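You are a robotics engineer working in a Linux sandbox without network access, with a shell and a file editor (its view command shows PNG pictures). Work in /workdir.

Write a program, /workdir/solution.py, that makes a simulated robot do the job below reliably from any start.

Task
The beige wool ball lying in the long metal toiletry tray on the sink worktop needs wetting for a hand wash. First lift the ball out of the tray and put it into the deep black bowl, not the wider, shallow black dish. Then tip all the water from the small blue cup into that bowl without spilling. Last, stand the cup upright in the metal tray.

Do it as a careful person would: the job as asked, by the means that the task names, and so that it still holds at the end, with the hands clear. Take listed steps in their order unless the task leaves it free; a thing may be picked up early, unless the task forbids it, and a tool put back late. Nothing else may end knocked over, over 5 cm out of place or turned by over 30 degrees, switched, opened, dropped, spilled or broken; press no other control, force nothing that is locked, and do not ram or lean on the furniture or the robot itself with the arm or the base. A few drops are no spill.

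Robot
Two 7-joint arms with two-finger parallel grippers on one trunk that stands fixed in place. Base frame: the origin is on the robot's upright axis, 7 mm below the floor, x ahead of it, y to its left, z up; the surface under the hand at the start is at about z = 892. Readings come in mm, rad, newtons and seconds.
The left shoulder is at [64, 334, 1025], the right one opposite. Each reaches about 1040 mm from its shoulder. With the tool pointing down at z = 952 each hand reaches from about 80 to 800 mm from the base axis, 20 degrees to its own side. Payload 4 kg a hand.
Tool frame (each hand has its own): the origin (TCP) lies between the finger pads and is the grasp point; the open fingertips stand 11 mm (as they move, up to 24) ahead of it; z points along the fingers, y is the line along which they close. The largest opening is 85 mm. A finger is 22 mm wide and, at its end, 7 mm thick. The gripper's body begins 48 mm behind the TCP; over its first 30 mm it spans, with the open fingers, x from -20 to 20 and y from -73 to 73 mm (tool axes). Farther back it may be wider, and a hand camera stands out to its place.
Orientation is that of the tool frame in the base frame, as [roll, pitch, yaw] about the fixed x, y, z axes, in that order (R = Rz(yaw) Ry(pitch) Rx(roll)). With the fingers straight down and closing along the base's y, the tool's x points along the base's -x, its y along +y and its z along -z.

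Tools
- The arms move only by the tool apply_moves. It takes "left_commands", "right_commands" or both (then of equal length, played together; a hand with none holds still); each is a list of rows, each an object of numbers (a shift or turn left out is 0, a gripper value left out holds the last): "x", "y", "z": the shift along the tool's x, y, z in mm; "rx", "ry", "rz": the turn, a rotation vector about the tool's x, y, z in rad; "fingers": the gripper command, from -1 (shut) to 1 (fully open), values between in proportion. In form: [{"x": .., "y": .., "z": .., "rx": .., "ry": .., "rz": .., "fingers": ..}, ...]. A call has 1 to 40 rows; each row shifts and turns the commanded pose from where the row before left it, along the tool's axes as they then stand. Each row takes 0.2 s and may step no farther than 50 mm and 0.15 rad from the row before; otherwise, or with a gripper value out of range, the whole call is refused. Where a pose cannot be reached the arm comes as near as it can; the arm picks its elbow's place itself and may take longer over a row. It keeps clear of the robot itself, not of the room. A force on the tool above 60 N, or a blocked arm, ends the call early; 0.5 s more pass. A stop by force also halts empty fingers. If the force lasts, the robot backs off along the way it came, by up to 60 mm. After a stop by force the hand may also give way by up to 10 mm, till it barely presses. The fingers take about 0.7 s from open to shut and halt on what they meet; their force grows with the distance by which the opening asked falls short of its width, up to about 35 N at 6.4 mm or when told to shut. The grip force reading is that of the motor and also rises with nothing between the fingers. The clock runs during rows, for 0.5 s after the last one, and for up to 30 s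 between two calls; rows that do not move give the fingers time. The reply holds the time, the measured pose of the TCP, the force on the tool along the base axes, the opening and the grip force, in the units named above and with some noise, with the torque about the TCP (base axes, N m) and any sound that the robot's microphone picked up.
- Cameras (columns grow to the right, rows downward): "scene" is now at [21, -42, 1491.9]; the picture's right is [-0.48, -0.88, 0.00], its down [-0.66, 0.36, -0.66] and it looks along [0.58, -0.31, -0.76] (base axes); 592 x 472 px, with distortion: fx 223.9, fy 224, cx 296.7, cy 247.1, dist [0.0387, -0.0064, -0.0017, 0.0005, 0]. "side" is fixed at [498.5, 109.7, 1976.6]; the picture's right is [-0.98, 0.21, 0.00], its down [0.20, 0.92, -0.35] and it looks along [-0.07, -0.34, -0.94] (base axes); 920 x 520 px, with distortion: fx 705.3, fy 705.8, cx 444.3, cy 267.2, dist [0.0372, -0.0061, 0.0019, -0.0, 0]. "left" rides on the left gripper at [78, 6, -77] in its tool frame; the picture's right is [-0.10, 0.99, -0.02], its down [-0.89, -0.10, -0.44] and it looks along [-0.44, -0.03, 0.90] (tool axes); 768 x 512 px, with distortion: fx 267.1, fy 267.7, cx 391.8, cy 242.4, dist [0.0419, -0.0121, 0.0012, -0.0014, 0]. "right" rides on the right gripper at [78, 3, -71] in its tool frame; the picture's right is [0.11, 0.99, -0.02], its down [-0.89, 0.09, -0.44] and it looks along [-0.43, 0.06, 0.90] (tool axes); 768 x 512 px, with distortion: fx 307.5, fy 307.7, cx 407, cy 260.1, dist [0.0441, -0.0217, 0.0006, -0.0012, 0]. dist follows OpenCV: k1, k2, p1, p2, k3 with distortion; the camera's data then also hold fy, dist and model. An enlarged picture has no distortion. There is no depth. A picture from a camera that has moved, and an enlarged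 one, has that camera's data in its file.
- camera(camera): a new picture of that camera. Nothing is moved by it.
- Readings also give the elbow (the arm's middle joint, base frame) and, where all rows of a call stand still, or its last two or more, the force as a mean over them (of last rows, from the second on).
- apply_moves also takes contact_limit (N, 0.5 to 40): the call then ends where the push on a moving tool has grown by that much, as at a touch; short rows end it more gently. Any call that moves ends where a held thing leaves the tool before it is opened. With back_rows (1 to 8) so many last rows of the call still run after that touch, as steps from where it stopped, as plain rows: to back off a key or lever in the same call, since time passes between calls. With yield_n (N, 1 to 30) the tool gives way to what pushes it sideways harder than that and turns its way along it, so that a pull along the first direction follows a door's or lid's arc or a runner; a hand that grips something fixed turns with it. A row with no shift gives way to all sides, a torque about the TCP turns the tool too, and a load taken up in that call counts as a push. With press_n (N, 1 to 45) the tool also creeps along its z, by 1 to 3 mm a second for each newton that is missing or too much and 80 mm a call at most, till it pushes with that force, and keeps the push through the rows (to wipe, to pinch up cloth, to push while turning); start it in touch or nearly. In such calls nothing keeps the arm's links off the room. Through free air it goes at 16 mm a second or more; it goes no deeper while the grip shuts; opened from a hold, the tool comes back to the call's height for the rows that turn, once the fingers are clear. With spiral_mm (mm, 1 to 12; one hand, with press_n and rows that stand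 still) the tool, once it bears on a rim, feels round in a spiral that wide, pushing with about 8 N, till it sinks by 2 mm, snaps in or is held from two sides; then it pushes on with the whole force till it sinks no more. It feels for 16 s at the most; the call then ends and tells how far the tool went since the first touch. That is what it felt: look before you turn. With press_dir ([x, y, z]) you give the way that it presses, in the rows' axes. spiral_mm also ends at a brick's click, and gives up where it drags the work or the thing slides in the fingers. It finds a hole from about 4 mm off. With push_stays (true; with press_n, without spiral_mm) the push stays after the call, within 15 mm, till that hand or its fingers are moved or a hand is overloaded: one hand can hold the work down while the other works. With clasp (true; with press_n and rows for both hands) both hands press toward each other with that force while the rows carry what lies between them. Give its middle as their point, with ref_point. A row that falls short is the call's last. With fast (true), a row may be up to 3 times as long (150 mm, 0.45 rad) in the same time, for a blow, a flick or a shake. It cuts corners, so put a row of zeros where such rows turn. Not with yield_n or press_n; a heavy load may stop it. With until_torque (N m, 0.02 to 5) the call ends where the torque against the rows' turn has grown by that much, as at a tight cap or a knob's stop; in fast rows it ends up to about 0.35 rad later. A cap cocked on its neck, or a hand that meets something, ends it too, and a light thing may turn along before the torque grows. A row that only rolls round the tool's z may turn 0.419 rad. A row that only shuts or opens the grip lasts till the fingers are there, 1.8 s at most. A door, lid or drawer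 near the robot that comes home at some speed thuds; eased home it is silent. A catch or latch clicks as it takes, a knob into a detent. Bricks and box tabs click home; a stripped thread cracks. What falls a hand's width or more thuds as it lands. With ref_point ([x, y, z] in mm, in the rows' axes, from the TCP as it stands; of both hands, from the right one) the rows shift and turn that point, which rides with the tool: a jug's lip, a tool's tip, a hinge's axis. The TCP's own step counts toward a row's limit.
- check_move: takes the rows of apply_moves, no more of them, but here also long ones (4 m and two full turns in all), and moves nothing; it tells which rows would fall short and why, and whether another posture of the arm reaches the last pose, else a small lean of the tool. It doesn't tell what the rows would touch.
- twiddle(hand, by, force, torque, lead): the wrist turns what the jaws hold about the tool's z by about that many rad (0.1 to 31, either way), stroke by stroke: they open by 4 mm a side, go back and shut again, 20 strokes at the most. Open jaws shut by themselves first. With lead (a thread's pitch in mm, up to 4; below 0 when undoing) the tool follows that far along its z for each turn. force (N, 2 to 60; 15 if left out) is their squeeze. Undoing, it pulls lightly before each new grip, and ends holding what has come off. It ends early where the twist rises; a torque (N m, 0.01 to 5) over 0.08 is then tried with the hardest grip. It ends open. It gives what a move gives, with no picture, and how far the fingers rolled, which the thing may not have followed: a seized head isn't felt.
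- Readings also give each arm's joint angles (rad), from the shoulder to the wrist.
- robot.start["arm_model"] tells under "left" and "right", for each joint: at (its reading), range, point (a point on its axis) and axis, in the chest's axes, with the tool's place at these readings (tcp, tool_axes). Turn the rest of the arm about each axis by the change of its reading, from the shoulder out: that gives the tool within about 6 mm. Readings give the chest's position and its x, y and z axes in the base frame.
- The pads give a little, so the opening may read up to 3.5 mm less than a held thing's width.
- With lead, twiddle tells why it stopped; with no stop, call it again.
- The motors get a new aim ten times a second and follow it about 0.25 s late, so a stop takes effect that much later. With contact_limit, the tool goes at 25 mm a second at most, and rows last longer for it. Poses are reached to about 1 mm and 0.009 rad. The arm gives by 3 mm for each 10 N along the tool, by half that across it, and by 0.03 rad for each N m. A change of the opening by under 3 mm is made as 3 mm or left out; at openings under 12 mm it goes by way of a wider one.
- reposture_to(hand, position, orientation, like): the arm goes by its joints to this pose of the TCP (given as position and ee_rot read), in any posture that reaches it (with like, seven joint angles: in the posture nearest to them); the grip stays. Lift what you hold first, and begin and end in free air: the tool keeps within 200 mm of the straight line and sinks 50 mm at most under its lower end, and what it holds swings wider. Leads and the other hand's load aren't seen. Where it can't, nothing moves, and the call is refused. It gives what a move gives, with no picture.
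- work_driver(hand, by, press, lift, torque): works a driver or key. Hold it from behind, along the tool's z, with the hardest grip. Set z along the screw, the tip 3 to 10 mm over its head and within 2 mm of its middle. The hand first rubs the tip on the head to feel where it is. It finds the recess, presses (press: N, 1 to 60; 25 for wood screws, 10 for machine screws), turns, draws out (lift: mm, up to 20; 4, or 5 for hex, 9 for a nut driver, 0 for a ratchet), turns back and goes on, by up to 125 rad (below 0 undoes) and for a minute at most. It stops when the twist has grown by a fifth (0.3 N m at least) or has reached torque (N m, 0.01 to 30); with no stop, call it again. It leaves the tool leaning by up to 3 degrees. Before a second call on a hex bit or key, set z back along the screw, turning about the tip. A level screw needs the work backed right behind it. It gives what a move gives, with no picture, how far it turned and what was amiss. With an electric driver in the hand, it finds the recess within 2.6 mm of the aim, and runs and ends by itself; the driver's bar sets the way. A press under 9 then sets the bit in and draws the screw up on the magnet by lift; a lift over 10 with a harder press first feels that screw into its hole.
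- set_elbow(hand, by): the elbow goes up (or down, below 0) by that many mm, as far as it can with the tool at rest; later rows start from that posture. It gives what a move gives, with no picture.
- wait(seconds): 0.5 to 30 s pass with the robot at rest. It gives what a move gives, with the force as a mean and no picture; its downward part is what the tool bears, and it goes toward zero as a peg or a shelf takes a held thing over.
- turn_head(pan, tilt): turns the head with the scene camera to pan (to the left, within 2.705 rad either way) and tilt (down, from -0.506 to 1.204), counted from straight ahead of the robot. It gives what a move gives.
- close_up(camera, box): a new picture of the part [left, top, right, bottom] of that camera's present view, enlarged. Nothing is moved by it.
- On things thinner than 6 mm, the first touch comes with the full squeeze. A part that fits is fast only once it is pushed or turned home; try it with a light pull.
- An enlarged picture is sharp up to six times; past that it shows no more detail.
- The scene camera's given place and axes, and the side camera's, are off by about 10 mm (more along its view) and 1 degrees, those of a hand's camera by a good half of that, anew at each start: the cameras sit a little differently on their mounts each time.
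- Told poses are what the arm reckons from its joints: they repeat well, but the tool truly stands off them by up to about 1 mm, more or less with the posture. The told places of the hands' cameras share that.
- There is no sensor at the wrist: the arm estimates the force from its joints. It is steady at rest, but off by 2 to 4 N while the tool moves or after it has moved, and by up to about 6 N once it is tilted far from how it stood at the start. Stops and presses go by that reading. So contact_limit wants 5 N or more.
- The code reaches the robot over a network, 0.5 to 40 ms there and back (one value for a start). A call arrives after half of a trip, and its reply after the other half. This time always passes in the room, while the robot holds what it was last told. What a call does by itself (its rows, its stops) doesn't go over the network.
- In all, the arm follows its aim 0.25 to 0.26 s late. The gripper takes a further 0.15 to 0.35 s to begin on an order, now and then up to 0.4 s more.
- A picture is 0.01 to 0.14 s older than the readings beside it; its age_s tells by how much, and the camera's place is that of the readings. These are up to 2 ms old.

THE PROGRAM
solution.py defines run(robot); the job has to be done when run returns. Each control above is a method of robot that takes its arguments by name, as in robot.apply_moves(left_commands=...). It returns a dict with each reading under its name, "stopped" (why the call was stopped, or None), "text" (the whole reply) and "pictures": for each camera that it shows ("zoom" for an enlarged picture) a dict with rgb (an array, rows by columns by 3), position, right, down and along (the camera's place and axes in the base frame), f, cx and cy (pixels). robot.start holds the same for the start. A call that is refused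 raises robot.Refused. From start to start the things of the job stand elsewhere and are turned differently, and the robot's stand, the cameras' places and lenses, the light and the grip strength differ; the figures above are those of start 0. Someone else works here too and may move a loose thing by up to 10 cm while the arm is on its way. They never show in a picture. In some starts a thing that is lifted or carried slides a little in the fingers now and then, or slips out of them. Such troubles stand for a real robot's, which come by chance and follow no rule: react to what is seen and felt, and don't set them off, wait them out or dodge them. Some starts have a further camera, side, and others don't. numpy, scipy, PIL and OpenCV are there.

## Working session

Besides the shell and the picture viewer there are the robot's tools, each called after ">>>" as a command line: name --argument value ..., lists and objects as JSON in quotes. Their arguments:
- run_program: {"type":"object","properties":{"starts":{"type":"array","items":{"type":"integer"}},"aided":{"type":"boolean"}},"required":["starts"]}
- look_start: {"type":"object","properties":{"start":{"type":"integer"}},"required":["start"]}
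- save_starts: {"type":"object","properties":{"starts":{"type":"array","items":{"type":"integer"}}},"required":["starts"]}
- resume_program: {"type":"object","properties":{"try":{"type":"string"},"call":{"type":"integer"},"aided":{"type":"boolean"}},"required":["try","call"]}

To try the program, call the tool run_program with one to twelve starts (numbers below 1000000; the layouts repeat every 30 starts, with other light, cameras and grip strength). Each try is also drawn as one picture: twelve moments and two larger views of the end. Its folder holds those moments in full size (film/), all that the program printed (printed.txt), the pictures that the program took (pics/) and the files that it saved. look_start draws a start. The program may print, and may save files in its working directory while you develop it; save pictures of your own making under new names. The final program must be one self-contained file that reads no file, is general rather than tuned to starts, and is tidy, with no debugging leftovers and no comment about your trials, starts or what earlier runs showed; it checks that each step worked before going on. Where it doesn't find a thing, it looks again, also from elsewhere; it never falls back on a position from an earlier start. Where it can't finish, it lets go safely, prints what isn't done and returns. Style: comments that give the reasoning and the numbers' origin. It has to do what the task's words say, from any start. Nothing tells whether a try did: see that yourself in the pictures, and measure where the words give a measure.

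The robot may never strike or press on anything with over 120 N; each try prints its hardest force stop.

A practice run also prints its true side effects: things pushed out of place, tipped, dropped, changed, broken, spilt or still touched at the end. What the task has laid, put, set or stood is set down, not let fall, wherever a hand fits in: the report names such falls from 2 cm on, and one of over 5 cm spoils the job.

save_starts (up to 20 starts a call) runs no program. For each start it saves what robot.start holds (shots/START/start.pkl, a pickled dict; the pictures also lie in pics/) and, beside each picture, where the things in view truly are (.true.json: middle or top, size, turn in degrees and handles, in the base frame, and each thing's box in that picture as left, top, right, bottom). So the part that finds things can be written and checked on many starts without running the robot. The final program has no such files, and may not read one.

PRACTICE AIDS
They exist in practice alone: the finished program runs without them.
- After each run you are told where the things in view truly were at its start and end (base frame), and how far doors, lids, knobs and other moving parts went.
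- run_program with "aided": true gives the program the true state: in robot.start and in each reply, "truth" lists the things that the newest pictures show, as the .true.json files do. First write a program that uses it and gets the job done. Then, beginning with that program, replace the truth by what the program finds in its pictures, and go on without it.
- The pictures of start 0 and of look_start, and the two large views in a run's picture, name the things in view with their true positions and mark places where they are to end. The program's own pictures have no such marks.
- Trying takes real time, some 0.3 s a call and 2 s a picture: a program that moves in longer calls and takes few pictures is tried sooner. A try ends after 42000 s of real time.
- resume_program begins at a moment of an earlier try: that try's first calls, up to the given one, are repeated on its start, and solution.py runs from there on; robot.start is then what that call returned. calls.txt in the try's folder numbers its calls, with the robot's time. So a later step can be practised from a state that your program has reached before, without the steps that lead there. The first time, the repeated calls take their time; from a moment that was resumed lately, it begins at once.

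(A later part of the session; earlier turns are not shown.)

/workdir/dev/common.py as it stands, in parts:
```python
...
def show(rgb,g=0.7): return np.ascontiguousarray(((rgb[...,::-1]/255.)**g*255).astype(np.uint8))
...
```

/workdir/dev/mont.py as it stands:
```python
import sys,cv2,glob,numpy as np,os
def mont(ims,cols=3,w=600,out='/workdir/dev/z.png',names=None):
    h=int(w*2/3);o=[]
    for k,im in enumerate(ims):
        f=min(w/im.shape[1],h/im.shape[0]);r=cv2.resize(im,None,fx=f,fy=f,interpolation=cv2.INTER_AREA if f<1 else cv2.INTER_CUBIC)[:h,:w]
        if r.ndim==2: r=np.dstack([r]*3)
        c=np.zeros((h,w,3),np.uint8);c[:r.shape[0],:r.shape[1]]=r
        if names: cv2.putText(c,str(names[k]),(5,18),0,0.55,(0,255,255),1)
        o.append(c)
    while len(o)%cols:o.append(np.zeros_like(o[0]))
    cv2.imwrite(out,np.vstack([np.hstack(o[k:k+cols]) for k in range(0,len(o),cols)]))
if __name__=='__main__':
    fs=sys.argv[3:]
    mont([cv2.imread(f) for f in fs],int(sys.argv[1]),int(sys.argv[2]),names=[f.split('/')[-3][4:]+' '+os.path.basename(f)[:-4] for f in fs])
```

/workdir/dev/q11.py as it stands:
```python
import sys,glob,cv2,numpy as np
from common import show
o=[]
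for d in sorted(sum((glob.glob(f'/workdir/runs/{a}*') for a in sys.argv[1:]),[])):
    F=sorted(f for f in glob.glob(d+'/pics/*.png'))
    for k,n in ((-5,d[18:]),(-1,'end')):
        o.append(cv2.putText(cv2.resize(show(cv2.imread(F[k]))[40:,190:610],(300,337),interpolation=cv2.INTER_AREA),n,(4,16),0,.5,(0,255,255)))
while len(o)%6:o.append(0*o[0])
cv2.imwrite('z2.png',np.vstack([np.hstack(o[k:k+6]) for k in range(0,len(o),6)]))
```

>>> run_program --starts '[670,671,672,673,674,675,676,677,678,679]' --aided false

```text
start 670: the program ran to its end; ended at 119 s after 68 calls; force stops 0; side effects: none; picture: runs/071_start670/film.png
truly, at the start (base frame, mm): wool dryer ball middle [750.0, -256.0, 888.0], turned -63.0 degrees; black bowl middle [403.0, -346.0, 892.0], turned 69.0 degrees; detergent cup middle [236.0, -272.0, 867.0], turned 35.0 degrees; silver tray middle [749.0, -323.0, 861.0], turned 178.0 degrees; hair dryer cord middle [300.0, -369.0, 876.0]; hair dryer switch middle [587.0, -383.0, 1401.0], slid to 0.0 (shut 0.0, open 22.0); hair dryer stand middle [611.0, -384.0, 1116.0], turned 177.0 degrees; hair dryer middle [623.0, -376.0, 1397.0], turned 159.0 degrees; curling iron middle [501.0, -766.0, 1381.0], turned 177.0 degrees; washing machine power button middle [551.0, -711.0, 987.0], slid to -0.0 (shut 0.0, open 4.0)
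truly, at the end (base frame, mm): wool dryer ball middle [390.0, -370.0, 889.0], turned -114.0 degrees; black bowl middle [403.0, -346.0, 892.0], turned 69.0 degrees; detergent cup middle [751.0, -258.0, 871.0], turned 105.0 degrees; silver tray middle [749.0, -323.0, 861.0], turned 178.0 degrees; hair oil bottle middle [741.0, -350.0, 928.0], turned -112.0 degrees; hair dryer stand middle [611.0, -384.0, 1116.0], turned 177.0 degrees; hand cream tube middle [752.0, -406.0, 938.0], turned -127.0 degrees; cold tap middle [798.0, 45.0, 892.0], turned to 0.0 degrees (shut 0.0, open 120.0); faucet spout middle [746.0, 100.0, 947.0], turned to 0.0 degrees (shut -40.0, open 40.0); hair dryer middle [623.0, -376.0, 1397.0], turned 159.0 degrees; hot tap middle [805.0, 159.0, 892.0], turned to 0.0 degrees (shut 0.0, open 120.0); hair dryer switch middle [587.0, -383.0, 1401.0], slid to 0.0 (shut 0.0, open 22.0); hair drawer middle [394.0, -311.0, 732.0], slid to 0.0 (shut 0.0, open 345.0)
truly, parts that move: hair dryer switch slides from 0 (shut) to 22 (open) mm: 0 at the start, 0 to 0 on the way, 0 at the end; washing machine power button slides from 0 (shut) to 4 (open) mm: -0 at the start, -0 to -0 on the way, -0 at the end; faucet spout turns from -40 (shut) to 40 (open) degrees: 0 at the start, 0 to 0 on the way, 0 at the end; cold tap turns from 0 (shut) to 120 (open) degrees: 0 at the start, 0 to 0 on the way, 0 at the end; hot tap turns from 0 (shut) to 120 (open) degrees: 0 at the start, 0 to 0 on the way, 0 at the end; hair drawer slides from 0 (shut) to 345 (open) mm: 0 at the start, 0 to 0 on the way, 0 at the end
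All steps are done.

start 671: the program ran to its end; ended at 123 s after 68 calls; force stops 0; side effects: none; picture: runs/071_start671/film.png
truly, at the start (base frame, mm): wool dryer ball middle [805.0, -277.0, 915.0], turned 109.0 degrees; black bowl middle [512.0, -293.0, 919.0], turned 176.0 degrees; detergent cup middle [282.0, -190.0, 894.0], turned 150.0 degrees; silver tray middle [806.0, -348.0, 887.0], turned 176.0 degrees; hair dryer cord middle [340.0, -394.0, 903.0]; hair dryer switch middle [635.0, -413.0, 1442.0], slid to 0.0 (shut 0.0, open 23.0); hair dryer stand middle [660.0, -415.0, 1149.0], turned 176.0 degrees; hair dryer middle [672.0, -406.0, 1438.0], turned 158.0 degrees
truly, at the end (base frame, mm): wool dryer ball middle [504.0, -318.0, 916.0], turned 34.0 degrees; black bowl middle [512.0, -293.0, 919.0], turned 176.0 degrees; detergent cup middle [812.0, -279.0, 897.0], turned -168.0 degrees; silver tray middle [806.0, -348.0, 887.0], turned 176.0 degrees; hair oil bottle middle [796.0, -376.0, 955.0], turned -114.0 degrees; hair dryer stand middle [660.0, -415.0, 1149.0], turned 176.0 degrees; hand cream tube middle [805.0, -433.0, 969.0], turned -129.0 degrees; cold tap middle [858.0, 23.0, 919.0], turned to 0.0 degrees (shut 0.0, open 120.0); faucet spout middle [805.0, 81.0, 976.0], turned to 0.0 degrees (shut -40.0, open 40.0); hair dryer middle [672.0, -406.0, 1438.0], turned 158.0 degrees; hot tap middle [867.0, 140.0, 919.0], turned to 0.0 degrees (shut 0.0, open 120.0); hair dryer switch middle [635.0, -413.0, 1442.0], slid to 0.0 (shut 0.0, open 23.0)
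truly, parts that move: hair dryer switch slides from 0 (shut) to 23 (open) mm: 0 at the start, 0 to 0 on the way, 0 at the end; faucet spout turns from -40 (shut) to 40 (open) degrees: 0 at the start, 0 to 0 on the way, 0 at the end; cold tap turns from 0 (shut) to 120 (open) degrees: 0 at the start, 0 to 0 on the way, 0 at the end; hot tap turns from 0 (shut) to 120 (open) degrees: 0 at the start, 0 to 0 on the way, 0 at the end; hair drawer slides from 0 (shut) to 354 (open) mm: 0 at the start, 0 to 0 on the way, 0 at the end
All steps are done.

start 672: the program ran to its end; ended at 126 s after 68 calls; force stops 0; side effects: none; picture: runs/071_start672/film.png
truly, at the start (base frame, mm): wool dryer ball middle [840.0, -195.0, 985.0], turned 103.0 degrees; black bowl middle [452.0, -407.0, 990.0], turned -64.0 degrees; detergent cup middle [281.0, -203.0, 961.0], turned -50.0 degrees; silver tray middle [850.0, -292.0, 955.0], turned -179.0 degrees; hair dryer cord middle [344.0, -388.0, 971.0]; hair drawer middle [445.0, -316.0, 809.0], slid to 0.0 (shut 0.0, open 388.0); hair dryer stand middle [693.0, -380.0, 1241.0], turned -179.0 degrees
truly, at the end (base frame, mm): wool dryer ball middle [484.0, -398.0, 1001.0], turned 64.0 degrees; black bowl middle [452.0, -407.0, 990.0], turned -64.0 degrees; detergent cup middle [849.0, -219.0, 965.0], turned -40.0 degrees; silver tray middle [850.0, -292.0, 955.0], turned -179.0 degrees; hair oil bottle middle [842.0, -323.0, 1023.0], turned -109.0 degrees; hand cream tube middle [858.0, -385.0, 1051.0], turned -124.0 degrees; hair dryer stand middle [693.0, -380.0, 1241.0], turned -179.0 degrees; cold tap middle [868.0, 116.0, 989.0], turned to 0.0 degrees (shut 0.0, open 120.0); faucet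 spout middle [805.0, 174.0, 1051.0], turned to 0.0 degrees (shut -40.0, open 40.0); hot tap middle [866.0, 245.0, 989.0], turned to 0.0 degrees (shut 0.0, open 120.0)
truly, parts that move: hair drawer slides from 0 (shut) to 388 (open) mm: 0 at the start, 0 to 0 on the way, 0 at the end; faucet spout turns from -40 (shut) to 40 (open) degrees: 0 at the start, 0 to 0 on the way, 0 at the end; cold tap turns from 0 (shut) to 120 (open) degrees: 0 at the start, 0 to 0 on the way, 0 at the end; hot tap turns from 0 (shut) to 120 (open) degrees: 0 at the start, 0 to 0 on the way, 0 at the end; washing machine power button slides from 0 (shut) to 4 (open) mm: -0 at the start, -0 to -0 on the way, -0 at the end
All steps are done.

start 673: the program ran to its end; ended at 126 s after 68 calls; force stops 0; side effects: none; picture: runs/071_start673/film.png
truly, at the start (base frame, mm): wool dryer ball middle [780.0, -111.0, 924.0], turned -11.0 degrees; black bowl middle [457.0, -203.0, 928.0], turned -90.0 degrees; detergent cup middle [272.0, -229.0, 902.0], turned 30.0 degrees; silver tray middle [801.0, -182.0, 895.0], turned -175.0 degrees; hair dryer cord middle [338.0, -308.0, 911.0]; face cloth middle [731.0, 553.0, 1057.0], its own corners [[743.0, 614.0, 993.0], [687.0, 556.0, 989.0], [721.0, 490.0, 1005.0], [769.0, 555.0, 989.0]], 29% lying open; hair dryer stand middle [663.0, -280.0, 1163.0], turned -176.0 degrees; body lotion bottle middle [730.0, 553.0, 1002.0], turned -75.0 degrees; black dish middle [582.0, 736.0, 926.0], turned -175.0 degrees
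truly, at the end (base frame, mm): wool dryer ball middle [456.0, -230.0, 925.0], turned -80.0 degrees; black bowl middle [457.0, -203.0, 928.0], turned -90.0 degrees; detergent cup middle [789.0, -109.0, 906.0], turned 83.0 degrees; silver tray middle [801.0, -182.0, 895.0], turned -175.0 degrees; hair oil bottle middle [796.0, -212.0, 961.0], turned -105.0 degrees; hair dryer stand middle [663.0, -280.0, 1163.0], turned -176.0 degrees; hand cream tube middle [814.0, -268.0, 975.0], turned -120.0 degrees; cold tap middle [795.0, 193.0, 927.0], turned to 0.0 degrees (shut 0.0, open 120.0); faucet spout middle [734.0, 242.0, 986.0], turned to 0.0 degrees (shut -40.0, open 40.0); hair dryer middle [674.0, -269.0, 1457.0], turned 167.0 degrees; hot tap middle [786.0, 312.0, 927.0], turned to 0.0 degrees (shut 0.0, open 120.0)
truly, parts that move: faucet spout turns from -40 (shut) to 40 (open) degrees: 0 at the start, 0 to 0 on the way, 0 at the end; cold tap turns from 0 (shut) to 120 (open) degrees: 0 at the start, 0 to 0 on the way, 0 at the end; hot tap turns from 0 (shut) to 120 (open) degrees: 0 at the start, 0 to 0 on the way, 0 at the end; hair drawer slides from 0 (shut) to 361 (open) mm: 0 at the start, 0 to 0 on the way, 0 at the end
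All steps are done.

start 674: the program ran to its end; ended at 124 s after 68 calls; force stops 0; side effects: none; picture: runs/071_start674/film.png
truly, at the start (base frame, mm): wool dryer ball middle [771.0, -218.0, 916.0], turned -47.0 degrees; black bowl middle [483.0, -275.0, 920.0], turned -178.0 degrees; detergent cup middle [268.0, -203.0, 894.0], turned -161.0 degrees; silver tray middle [786.0, -297.0, 888.0], turned -178.0 degrees; faucet spout middle [736.0, 136.0, 978.0], turned to 0.0 degrees (shut -40.0, open 40.0); hair dryer cord middle [322.0, -398.0, 903.0]; hair dryer switch middle [621.0, -382.0, 1452.0], slid to 0.0 (shut 0.0, open 23.0); hair dryer middle [658.0, -371.0, 1447.0], turned 165.0 degrees; cold tap middle [796.0, 84.0, 920.0], turned to 0.0 degrees (shut 0.0, open 120.0)
truly, at the end (base frame, mm): wool dryer ball middle [476.0, -301.0, 917.0], turned -122.0 degrees; black bowl middle [483.0, -275.0, 920.0], turned -178.0 degrees; detergent cup middle [784.0, -227.0, 898.0], turned -113.0 degrees; silver tray middle [787.0, -297.0, 888.0], turned -178.0 degrees; hair oil bottle middle [780.0, -326.0, 951.0], turned -108.0 degrees; hair dryer stand middle [646.0, -381.0, 1154.0], turned -178.0 degrees; hand cream tube middle [796.0, -383.0, 968.0], turned -123.0 degrees; cold tap middle [796.0, 84.0, 920.0], turned to 0.0 degrees (shut 0.0, open 120.0); faucet spout middle [736.0, 136.0, 978.0], turned to 0.0 degrees (shut -40.0, open 40.0); hair dryer middle [658.0, -371.0, 1447.0], turned 165.0 degrees; hot tap middle [791.0, 203.0, 920.0], turned to 0.0 degrees (shut 0.0, open 120.0); hair dryer switch middle [621.0, -382.0, 1452.0], slid to 0.0 (shut 0.0, open 23.0)
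truly, parts that move: faucet spout turns from -40 (shut) to 40 (open) degrees: 0 at the start, 0 to 0 on the way, 0 at the end; hair dryer switch slides from 0 (shut) to 23 (open) mm: 0 at the start, 0 to 0 on the way, 0 at the end; cold tap turns from 0 (shut) to 120 (open) degrees: 0 at the start, 0 to 0 on the way, 0 at the end; hot tap turns from 0 (shut) to 120 (open) degrees: 0 at the start, 0 to 0 on the way, 0 at the end; hair drawer slides from 0 (shut) to 360 (open) mm: 0 at the start, 0 to 0 on the way, 0 at the end
All steps are done.

start 675: the program ran to its end; ended at 115 s after 68 calls; force stops 0; side effects: none; picture: runs/071_start675/film.png
truly, at the start (base frame, mm): wool dryer ball middle [788.0, -221.0, 894.0], turned -164.0 degrees; black bowl middle [434.0, -328.0, 898.0], turned -23.0 degrees; detergent cup middle [364.0, -160.0, 873.0], turned -98.0 degrees; silver tray middle [801.0, -299.0, 866.0], turned 178.0 degrees; hair dryer cord middle [342.0, -359.0, 881.0]; hair dryer switch middle [634.0, -369.0, 1415.0], slid to 0.0 (shut 0.0, open 22.0); hair dryer stand middle [659.0, -370.0, 1126.0], turned 177.0 degrees; hair dryer middle [671.0, -361.0, 1411.0], turned 160.0 degrees; faucet spout middle [788.0, 124.0, 954.0], turned to 0.0 degrees (shut -40.0, open 40.0); washing machine power button middle [603.0, -703.0, 994.0], slid to -0.0 (shut 0.0, open 4.0); curling iron middle [553.0, -760.0, 1394.0], turned 178.0 degrees
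truly, at the end (base frame, mm): wool dryer ball middle [429.0, -340.0, 895.0], turned 147.0 degrees; black bowl middle [434.0, -328.0, 898.0], turned -23.0 degrees; detergent cup middle [803.0, -233.0, 876.0], turned -68.0 degrees; silver tray middle [801.0, -299.0, 866.0], turned 178.0 degrees; hair oil bottle middle [793.0, -327.0, 930.0], turned -112.0 degrees; hair dryer stand middle [659.0, -370.0, 1126.0], turned 177.0 degrees; hand cream tube middle [803.0, -384.0, 942.0], turned -127.0 degrees; cold tap middle [842.0, 69.0, 897.0], turned to 0.0 degrees (shut 0.0, open 120.0); faucet spout middle [788.0, 124.0, 954.0], turned to 0.0 degrees (shut -40.0, open 40.0); hair dryer middle [671.0, -361.0, 1411.0], turned 160.0 degrees; hot tap middle [847.0, 185.0, 897.0], turned to 0.0 degrees (shut 0.0, open 120.0); hair dryer switch middle [634.0, -369.0, 1415.0], slid to 0.0 (shut 0.0, open 22.0)
truly, parts that move: hair dryer switch slides from 0 (shut) to 22 (open) mm: 0 at the start, 0 to 0 on the way, 0 at the end; faucet spout turns from -40 (shut) to 40 (open) degrees: 0 at the start, 0 to 0 on the way, 0 at the end; washing machine power button slides from 0 (shut) to 4 (open) mm: -0 at the start, -0 to -0 on the way, -0 at the end; cold tap turns from 0 (shut) to 120 (open) degrees: 0 at the start, 0 to 0 on the way, 0 at the end; hot tap turns from 0 (shut) to 120 (open) degrees: 0 at the start, 0 to 0 on the way, 0 at the end; hair drawer slides from 0 (shut) to 351 (open) mm: 0 at the start, 0 to 0 on the way, 0 at the end
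All steps are done.

start 676: the program ran to its end; ended at 125 s after 68 calls; force stops 0; side effects: none; picture: runs/071_start676/film.png
truly, at the start (base frame, mm): wool dryer ball middle [917.0, -265.0, 1002.0], turned -175.0 degrees; black bowl middle [510.0, -279.0, 1007.0], turned 87.0 degrees; detergent cup middle [328.0, -271.0, 979.0], turned 170.0 degrees; silver tray middle [908.0, -365.0, 972.0], turned 177.0 degrees; hair dryer cord middle [395.0, -420.0, 989.0]; hair drawer middle [503.0, -356.0, 825.0], slid to 0.0 (shut 0.0, open 392.0); hair dryer stand middle [748.0, -442.0, 1262.0], turned 176.0 degrees
truly, at the end (base frame, mm): wool dryer ball middle [517.0, -304.0, 1003.0], turned 134.0 degrees; black bowl middle [510.0, -279.0, 1007.0], turned 87.0 degrees; detergent cup middle [911.0, -289.0, 983.0], turned -162.0 degrees; silver tray middle [908.0, -365.0, 972.0], turned 177.0 degrees; hair oil bottle middle [898.0, -395.0, 1038.0], turned -113.0 degrees; hair dryer stand middle [748.0, -442.0, 1262.0], turned 176.0 degrees; hand cream tube middle [909.0, -459.0, 1058.0], turned -128.0 degrees; cold tap middle [967.0, 42.0, 1006.0], turned to 0.0 degrees (shut 0.0, open 120.0); faucet spout middle [909.0, 106.0, 1070.0], turned to 0.0 degrees (shut -40.0, open 40.0)
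truly, parts that move: hair drawer slides from 0 (shut) to 392 (open) mm: 0 at the start, 0 to 0 on the way, 0 at the end; faucet spout turns from -40 (shut) to 40 (open) degrees: 0 at the start, 0 to 0 on the way, 0 at the end; cold tap turns from 0 (shut) to 120 (open) degrees: 0 at the start, 0 to 0 on the way, 0 at the end; hot tap turns from 0 (shut) to 120 (open) degrees: 0 at the start, 0 to 0 on the way, 0 at the end
All steps are done.

start 677: the program ran to its end; ended at 116 s after 68 calls; force stops 0; side effects: none; picture: runs/071_start677/film.png
truly, at the start (base frame, mm): wool dryer ball middle [794.0, -248.0, 928.0], turned 1.0 degrees; black bowl middle [496.0, -270.0, 933.0], turned 176.0 degrees; detergent cup middle [307.0, -267.0, 906.0], turned 87.0 degrees; silver tray middle [790.0, -330.0, 899.0], turned -179.0 degrees; hair dryer cord middle [320.0, -375.0, 915.0]; hair dryer switch middle [623.0, -393.0, 1471.0], slid to 0.0 (shut 0.0, open 23.0); hair dryer stand middle [649.0, -395.0, 1170.0], turned 176.0 degrees; hair dryer middle [662.0, -386.0, 1467.0], turned 159.0 degrees; washing machine power button middle [582.0, -740.0, 1032.0], slid to -0.0 (shut 0.0, open 4.0)
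truly, at the end (base frame, mm): wool dryer ball middle [493.0, -298.0, 929.0], turned -57.0 degrees; black bowl middle [496.0, -270.0, 933.0], turned 176.0 degrees; detergent cup middle [786.0, -260.0, 910.0], turned 144.0 degrees; silver tray middle [790.0, -330.0, 899.0], turned -179.0 degrees; hair oil bottle middle [783.0, -360.0, 961.0], turned -109.0 degrees; hair dryer stand middle [649.0, -395.0, 1170.0], turned 176.0 degrees; hand cream tube middle [797.0, -418.0, 987.0], turned -124.0 degrees; cold tap middle [851.0, 58.0, 932.0], turned to 0.0 degrees (shut 0.0, open 120.0); faucet spout middle [796.0, 116.0, 991.0], turned to 0.0 degrees (shut -40.0, open 40.0); hair dryer middle [662.0, -386.0, 1467.0], turned 159.0 degrees; hair dryer switch middle [623.0, -393.0, 1471.0], slid to 0.0 (shut 0.0, open 23.0); hot tap middle [859.0, 178.0, 932.0], turned to 0.0 degrees (shut 0.0, open 120.0)
truly, parts that move: hair dryer switch slides from 0 (shut) to 23 (open) mm: 0 at the start, 0 to 0 on the way, 0 at the end; washing machine power button slides from 0 (shut) to 4 (open) mm: -0 at the start, -0 to -0 on the way, -0 at the end; faucet spout turns from -40 (shut) to 40 (open) degrees: 0 at the start, 0 to 0 on the way, 0 at the end; cold tap turns from 0 (shut) to 120 (open) degrees: 0 at the start, 0 to 0 on the way, 0 at the end; hot tap turns from 0 (shut) to 120 (open) degrees: 0 at the start, 0 to 0 on the way, 0 at the end; hair drawer slides from 0 (shut) to 365 (open) mm: 0 at the start, 0 to 0 on the way, 0 at the end
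All steps are done.

start 678: the program ran to its end; ended at 124 s after 68 calls; force stops 0; side effects: none; picture: runs/071_start678/film.png
truly, at the start (base frame, mm): wool dryer ball middle [917.0, -224.0, 1023.0], turned 146.0 degrees; black bowl middle [504.0, -391.0, 1028.0], turned -117.0 degrees; detergent cup middle [398.0, -176.0, 999.0], turned 152.0 degrees; silver tray middle [916.0, -324.0, 992.0], turned 179.0 degrees; hair dryer cord middle [391.0, -401.0, 1009.0]; hair drawer middle [499.0, -331.0, 841.0], slid to 0.0 (shut 0.0, open 402.0); hair dryer stand middle [754.0, -407.0, 1289.0], turned 178.0 degrees
truly, at the end (base frame, mm): wool dryer ball middle [493.0, -399.0, 1025.0], turned 74.0 degrees; black bowl middle [504.0, -391.0, 1028.0], turned -117.0 degrees; detergent cup middle [916.0, -248.0, 1003.0], turned 178.0 degrees; silver tray middle [916.0, -324.0, 992.0], turned 179.0 degrees; hair oil bottle middle [907.0, -355.0, 1062.0], turned -111.0 degrees; hair dryer stand middle [754.0, -407.0, 1289.0], turned 178.0 degrees; hand cream tube middle [920.0, -420.0, 1085.0], turned -126.0 degrees; cold tap middle [955.0, 100.0, 1028.0], turned to 0.0 degrees (shut 0.0, open 120.0); faucet spout middle [892.0, 162.0, 1092.0], turned to 0.0 degrees (shut -40.0, open 40.0)
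truly, parts that move: hair drawer slides from 0 (shut) to 402 (open) mm: 0 at the start, 0 to 0 on the way, 0 at the end; faucet spout turns from -40 (shut) to 40 (open) degrees: 0 at the start, 0 to 0 on the way, 0 at the end; cold tap turns from 0 (shut) to 120 (open) degrees: 0 at the start, 0 to 0 on the way, 0 at the end; washing machine power button slides from 0 (shut) to 4 (open) mm: -0 at the start, -0 to -0 on the way, -0 at the end; hot tap turns from 0 (shut) to 120 (open) degrees: 0 at the start, 0 to 0 on the way, 0 at the end
All steps are done.

start 679: the program ran to its end; ended at 116 s after 68 calls; force stops 0; side effects: none; picture: runs/071_start679/film.png
truly, at the start (base frame, mm): wool dryer ball middle [773.0, -155.0, 902.0], turned -18.0 degrees; black bowl middle [456.0, -240.0, 906.0], turned 8.0 degrees; detergent cup middle [292.0, -272.0, 880.0], turned -171.0 degrees; silver tray middle [792.0, -245.0, 874.0], turned -176.0 degrees; hair dryer cord middle [339.0, -350.0, 889.0]; hair dryer stand middle [656.0, -333.0, 1134.0], turned -178.0 degrees; faucet spout middle [742.0, 172.0, 962.0], turned to 0.0 degrees (shut -40.0, open 40.0); hair dryer middle [667.0, -323.0, 1421.0], turned 165.0 degrees; washing machine power button middle [629.0, -671.0, 1002.0], slid to -0.0 (shut 0.0, open 4.0); curling iron middle [584.0, -731.0, 1404.0], turned -177.0 degrees
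truly, at the end (base frame, mm): wool dryer ball middle [445.0, -268.0, 902.0], turned -102.0 degrees; black bowl middle [456.0, -240.0, 906.0], turned 8.0 degrees; detergent cup middle [785.0, -177.0, 884.0], turned -118.0 degrees; silver tray middle [792.0, -245.0, 874.0], turned -176.0 degrees; hair oil bottle middle [787.0, -274.0, 940.0], turned -106.0 degrees; hair dryer stand middle [656.0, -333.0, 1134.0], turned -178.0 degrees; hand cream tube middle [803.0, -329.0, 961.0], turned -121.0 degrees; cold tap middle [800.0, 122.0, 905.0], turned to 0.0 degrees (shut 0.0, open 120.0); faucet spout middle [742.0, 172.0, 962.0], turned to 0.0 degrees (shut -40.0, open 40.0); hair dryer middle [667.0, -323.0, 1421.0], turned 165.0 degrees; hot tap middle [795.0, 238.0, 905.0], turned to 0.0 degrees (shut 0.0, open 120.0); hair drawer middle [428.0, -282.0, 742.0], slid to 0.0 (shut 0.0, open 352.0)
truly, parts that move: faucet spout turns from -40 (shut) to 40 (open) degrees: 0 at the start, 0 to 0 on the way, 0 at the end; washing machine power button slides from 0 (shut) to 4 (open) mm: -0 at the start, -0 to -0 on the way, -0 at the end; cold tap turns from 0 (shut) to 120 (open) degrees: 0 at the start, 0 to 0 on the way, 0 at the end; hot tap turns from 0 (shut) to 120 (open) degrees: 0 at the start, 0 to 0 on the way, 0 at the end; hair drawer slides from 0 (shut) to 352 (open) mm: 0 at the start, 0 to 0 on the way, 0 at the end
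All steps are done.
```

```bash
cd /workdir/dev; md5sum /workdir/solution.py final_v7.py ../runs/071_start679/solution.py; sed -i 's/show(cv2.imread(F\[k\]))/show(cv2.imread(F[k])[...,::-1])/' q11.py; python3 q11.py 070; mv z2.png z1.png; python3 q11.py 071; cat ../runs/069*/printed.txt ../runs/07[01]*/printed.txt | sort | uniq -c
```

```text
d3ec079837509774c9628117f6152b91  /workdir/solution.py
d3ec079837509774c9628117f6152b91  final_v7.py
d3ec079837509774c9628117f6152b91  ../runs/071_start679/solution.py
     30 All steps are done.
      1 The cup fell before it was emptied, so some of the water may have been spilt.
      1 Trouble: a move was stopped: stopped in row 7 (right hand): the held thing left the tool; the commanded pose is now the measured one
      2 Trouble: the cup has slid down in the fingers
```

View /workdir/dev/z1.png

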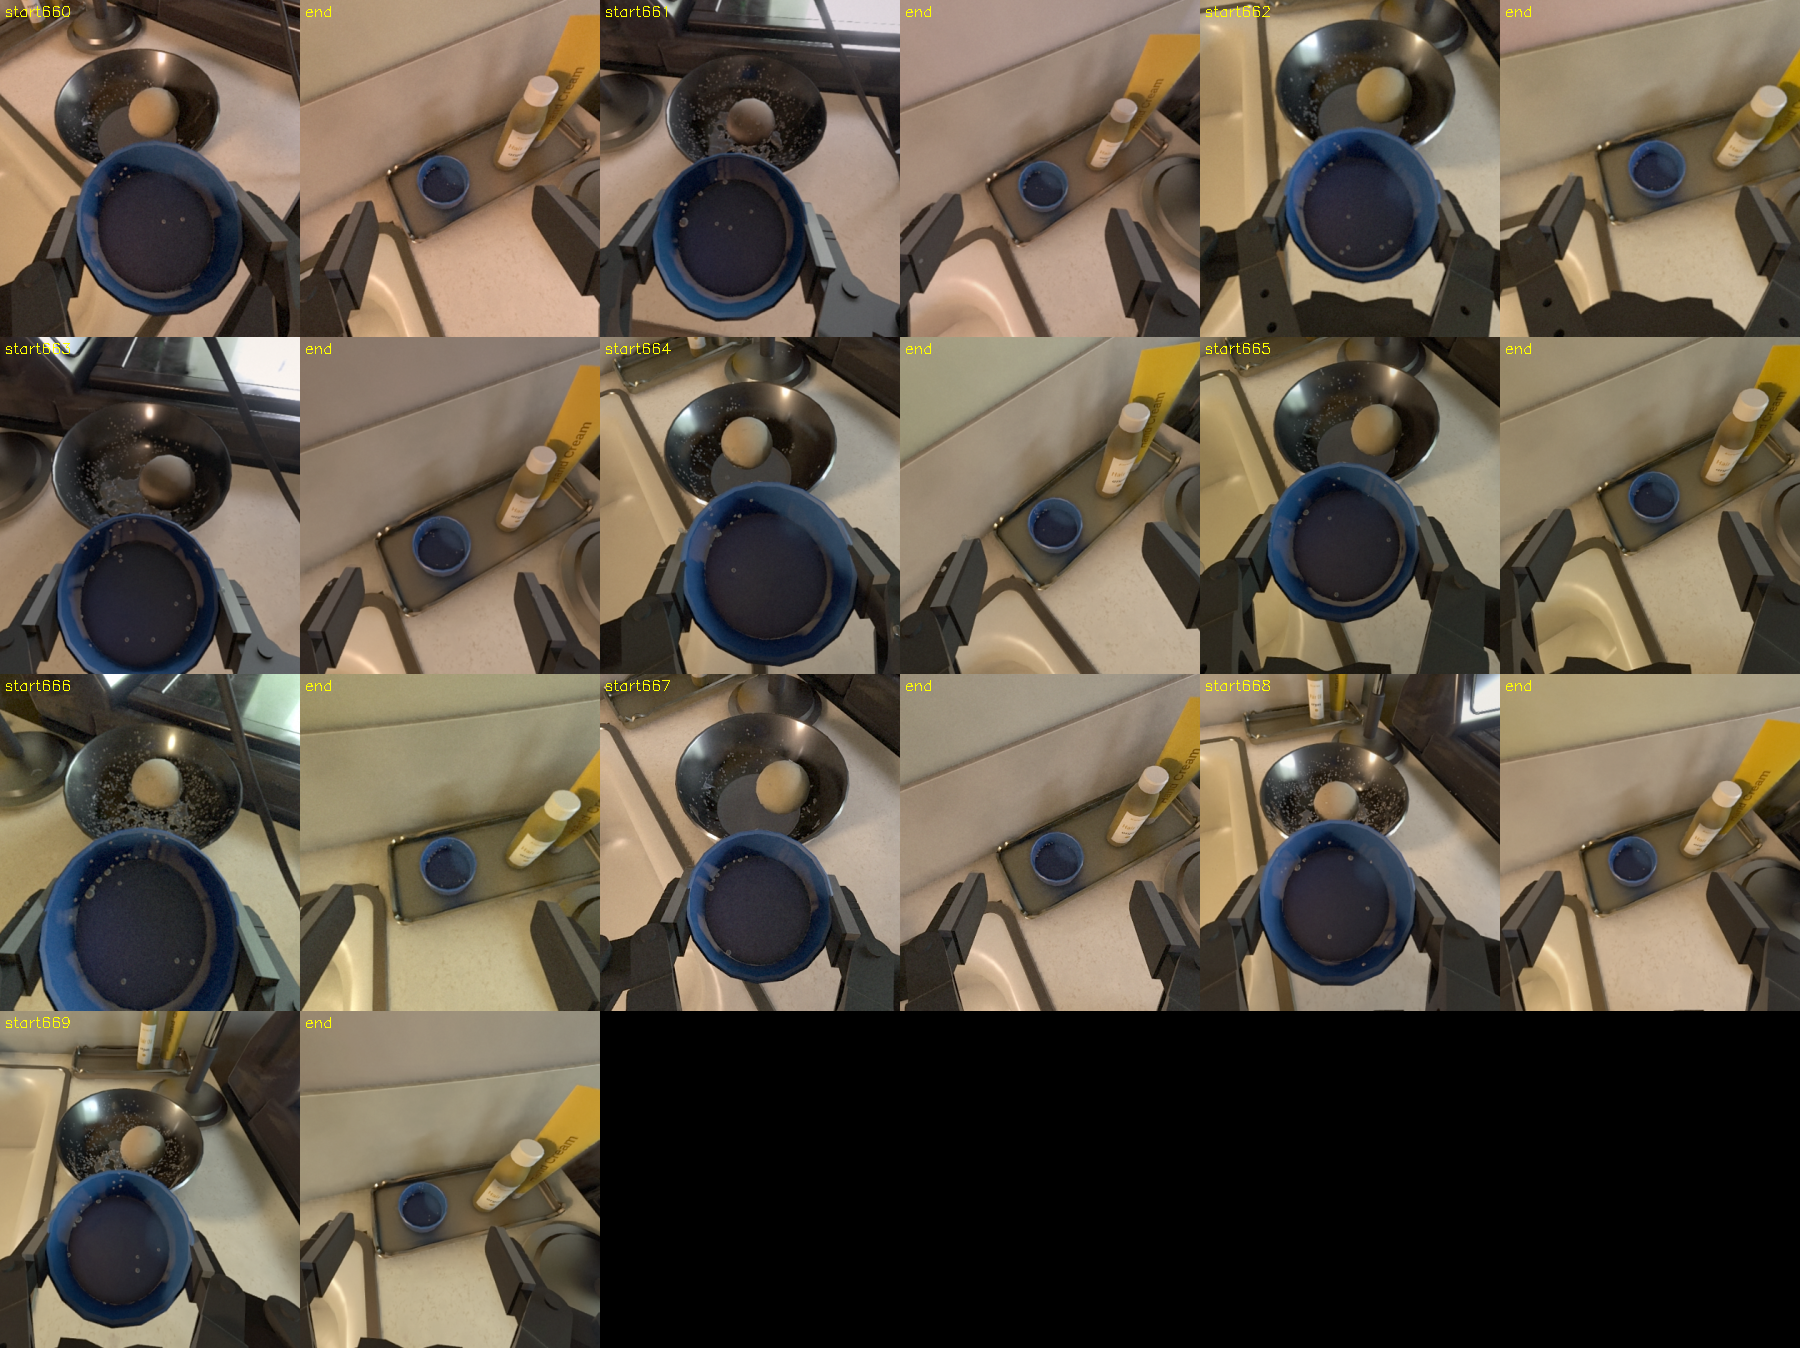

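View /workdir/dev/z2.png

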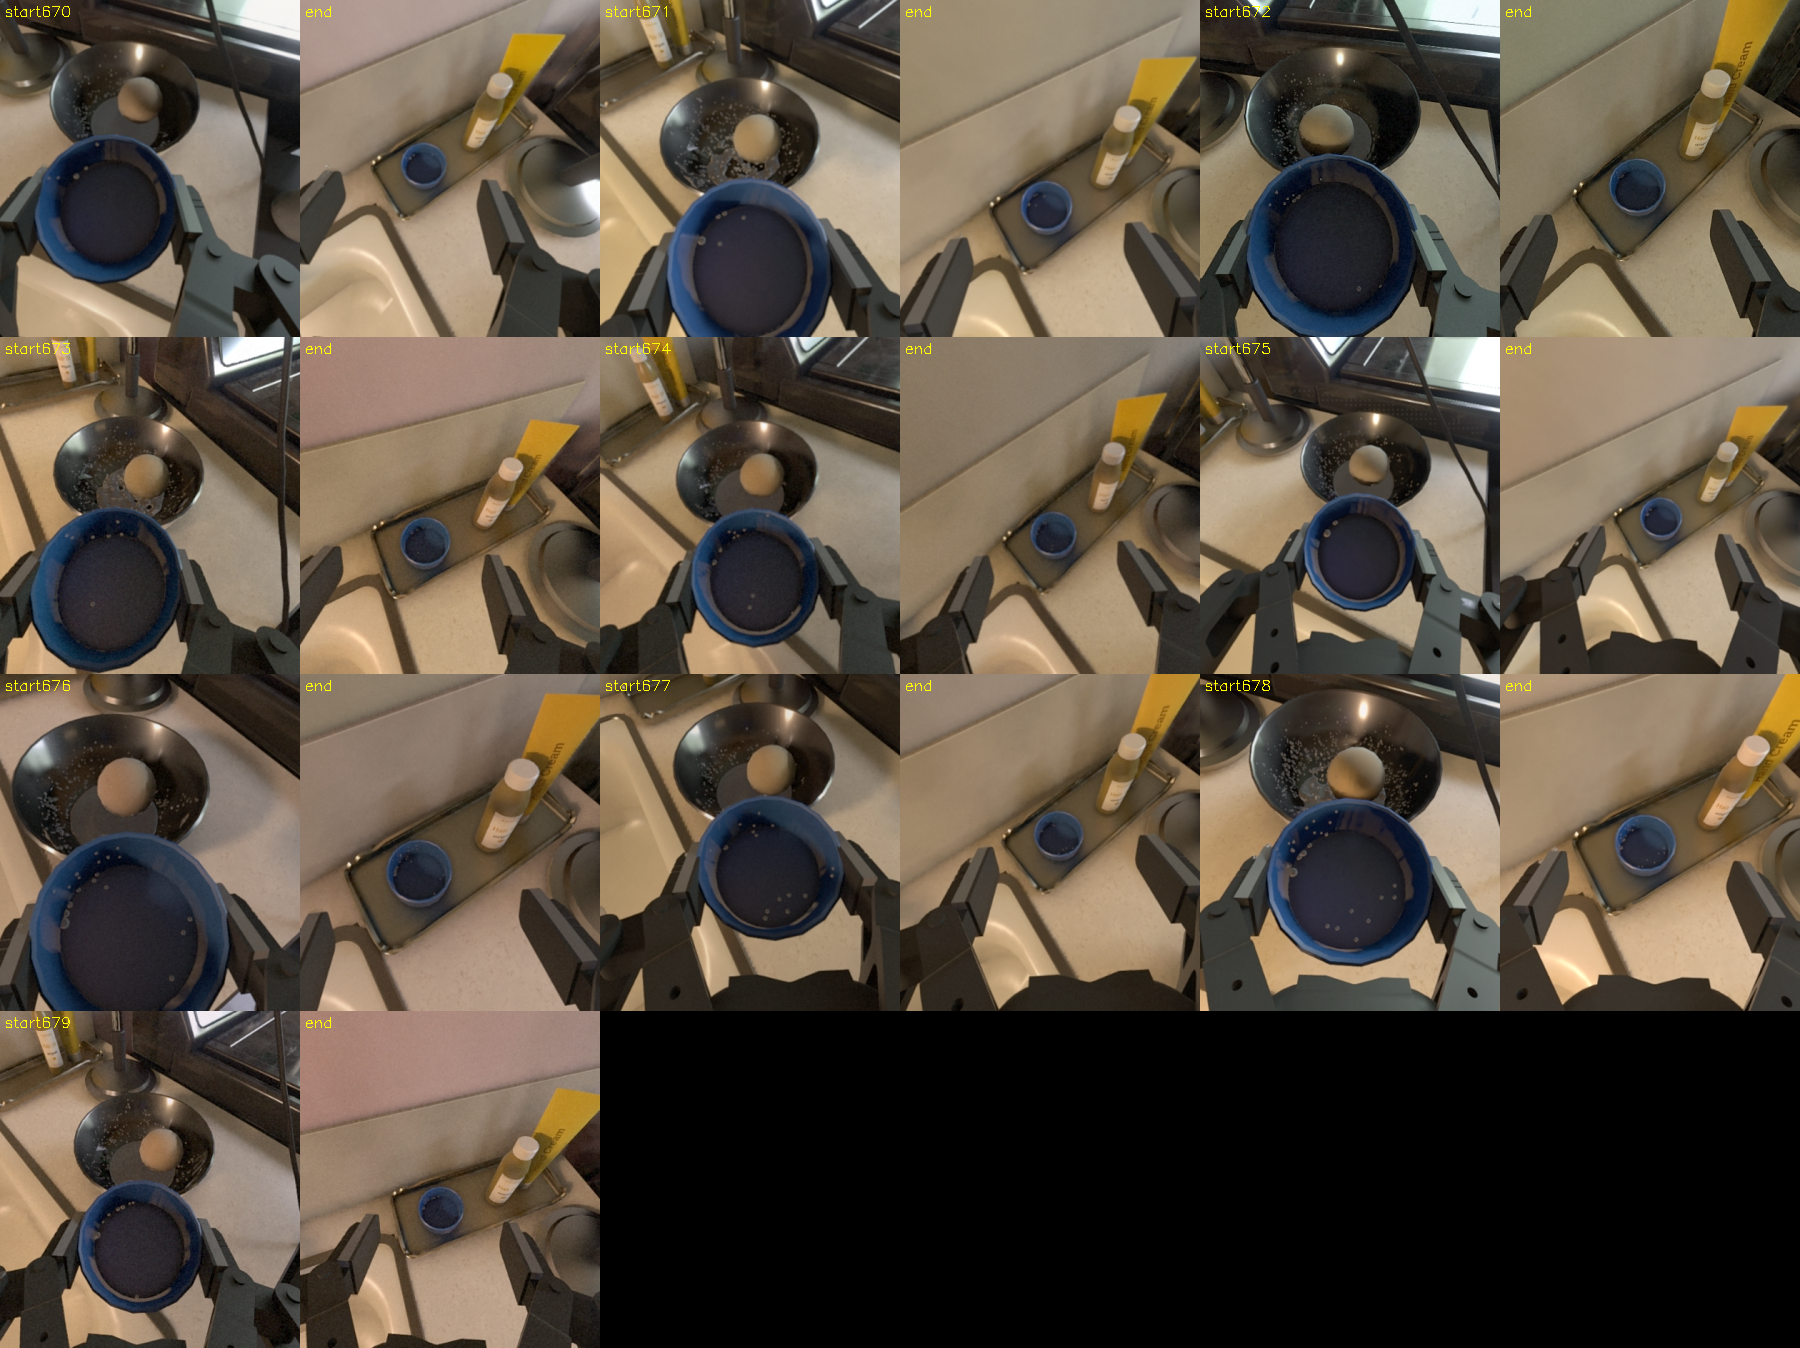

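View /workdir/runs/071_start672/film.png

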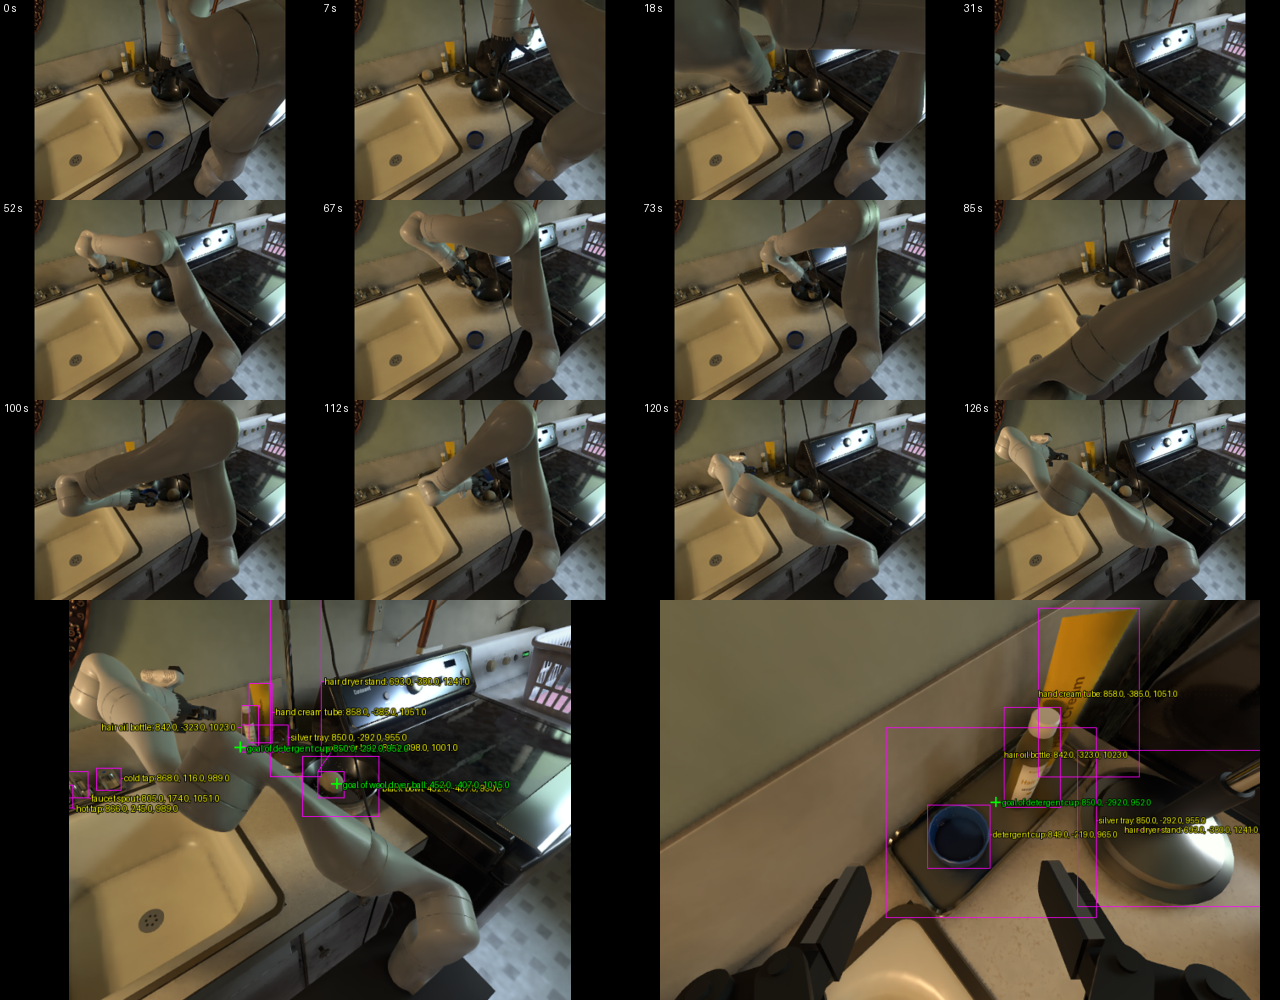

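```bash
cd /workdir/dev; for d in ../runs/06[78]*; do echo -n "${d#../runs/} top $(grep '== stand_cup' $d/log.txt | sed 's/.*top //' | cut -c1-5) elbow z: "; grep '@ app' $d/log.txt | tail -6 | sed 's/.* \([0-9]*\)\.\]$/\1/' | tr '\n' ' '; echo; done
python3 - <<'E'
import cv2,glob,numpy as np
from mont import mont
from common import show
d='/workdir/runs/071_start672';F=sorted(glob.glob(d+'/pics/*.png'));G=sorted(glob.glob(d+'/film/*.png'))
ims=[show(cv2.imread(F[k])[...,::-1])[:340,150:660] for k in (-13,-7,-5)];n=['ball released','before pour','after pour']
for g in (G[8],G[10],G[11]):
    i=show(cv2.imread(g)[...,::-1],.55);h,w=i.shape[:2];ims.append(i[int(.35*h):int(.58*h),int(.42*w):int(.69*w)]);n.append(g[-11:])
mont(ims,3,560,names=n)
ims=[cv2.imread(sorted(glob.glob(d+'/film/*.png'))[-1]) for d in sorted(glob.glob('/workdir/runs/069*')+glob.glob('/workdir/runs/07[01]*'))]
mont([show(i[...,::-1]) for i in ims],6,320,out='z1.png',names=list(range(650,680)))
E
```

```text
067_start0 top 891.8 elbow z: 1376 1334 1262 1241 1241 1337 
067_start118 top 857.8 elbow z: 1348 1311 1143 1125 1126 1267 
067_start148 top 857.3 elbow z: 1347 1311 1138 1122 1123 1267 
067_start20 top 973.8 elbow z: 1420 1352 1249 1239 1239 1310 
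067_start23 top 986.2 elbow z: 1328 1386 1219 1217 1217 1306 
067_start28 top 857.8 elbow z: 1285 1297 1140 1122 1122 1262 
067_start638 top 970.8 elbow z: 1442 1364 1246 1234 1234 1318 
067_start88 top 856.8 elbow z: 1349 1311 1138 1120 1120 1264 
068_start12 top 945.5 elbow z: 1320 1333 1255 1239 1239 1317 
068_start20 top 973.4 elbow z: 1445 1389 1280 1272 1271 1344 
068_start50 top 973.2 elbow z: 1445 1390 1280 1270 1270 1342 
068_start52 top 988.1 elbow z: 1369 1389 1261 1251 1251 1336 
068_start6 top 973.6 elbow z: 1366 1381 1227 1220 1220 1314 
068_start80 top 974.2 elbow z: 1347 1344 1249 1241 1241 1310 
```

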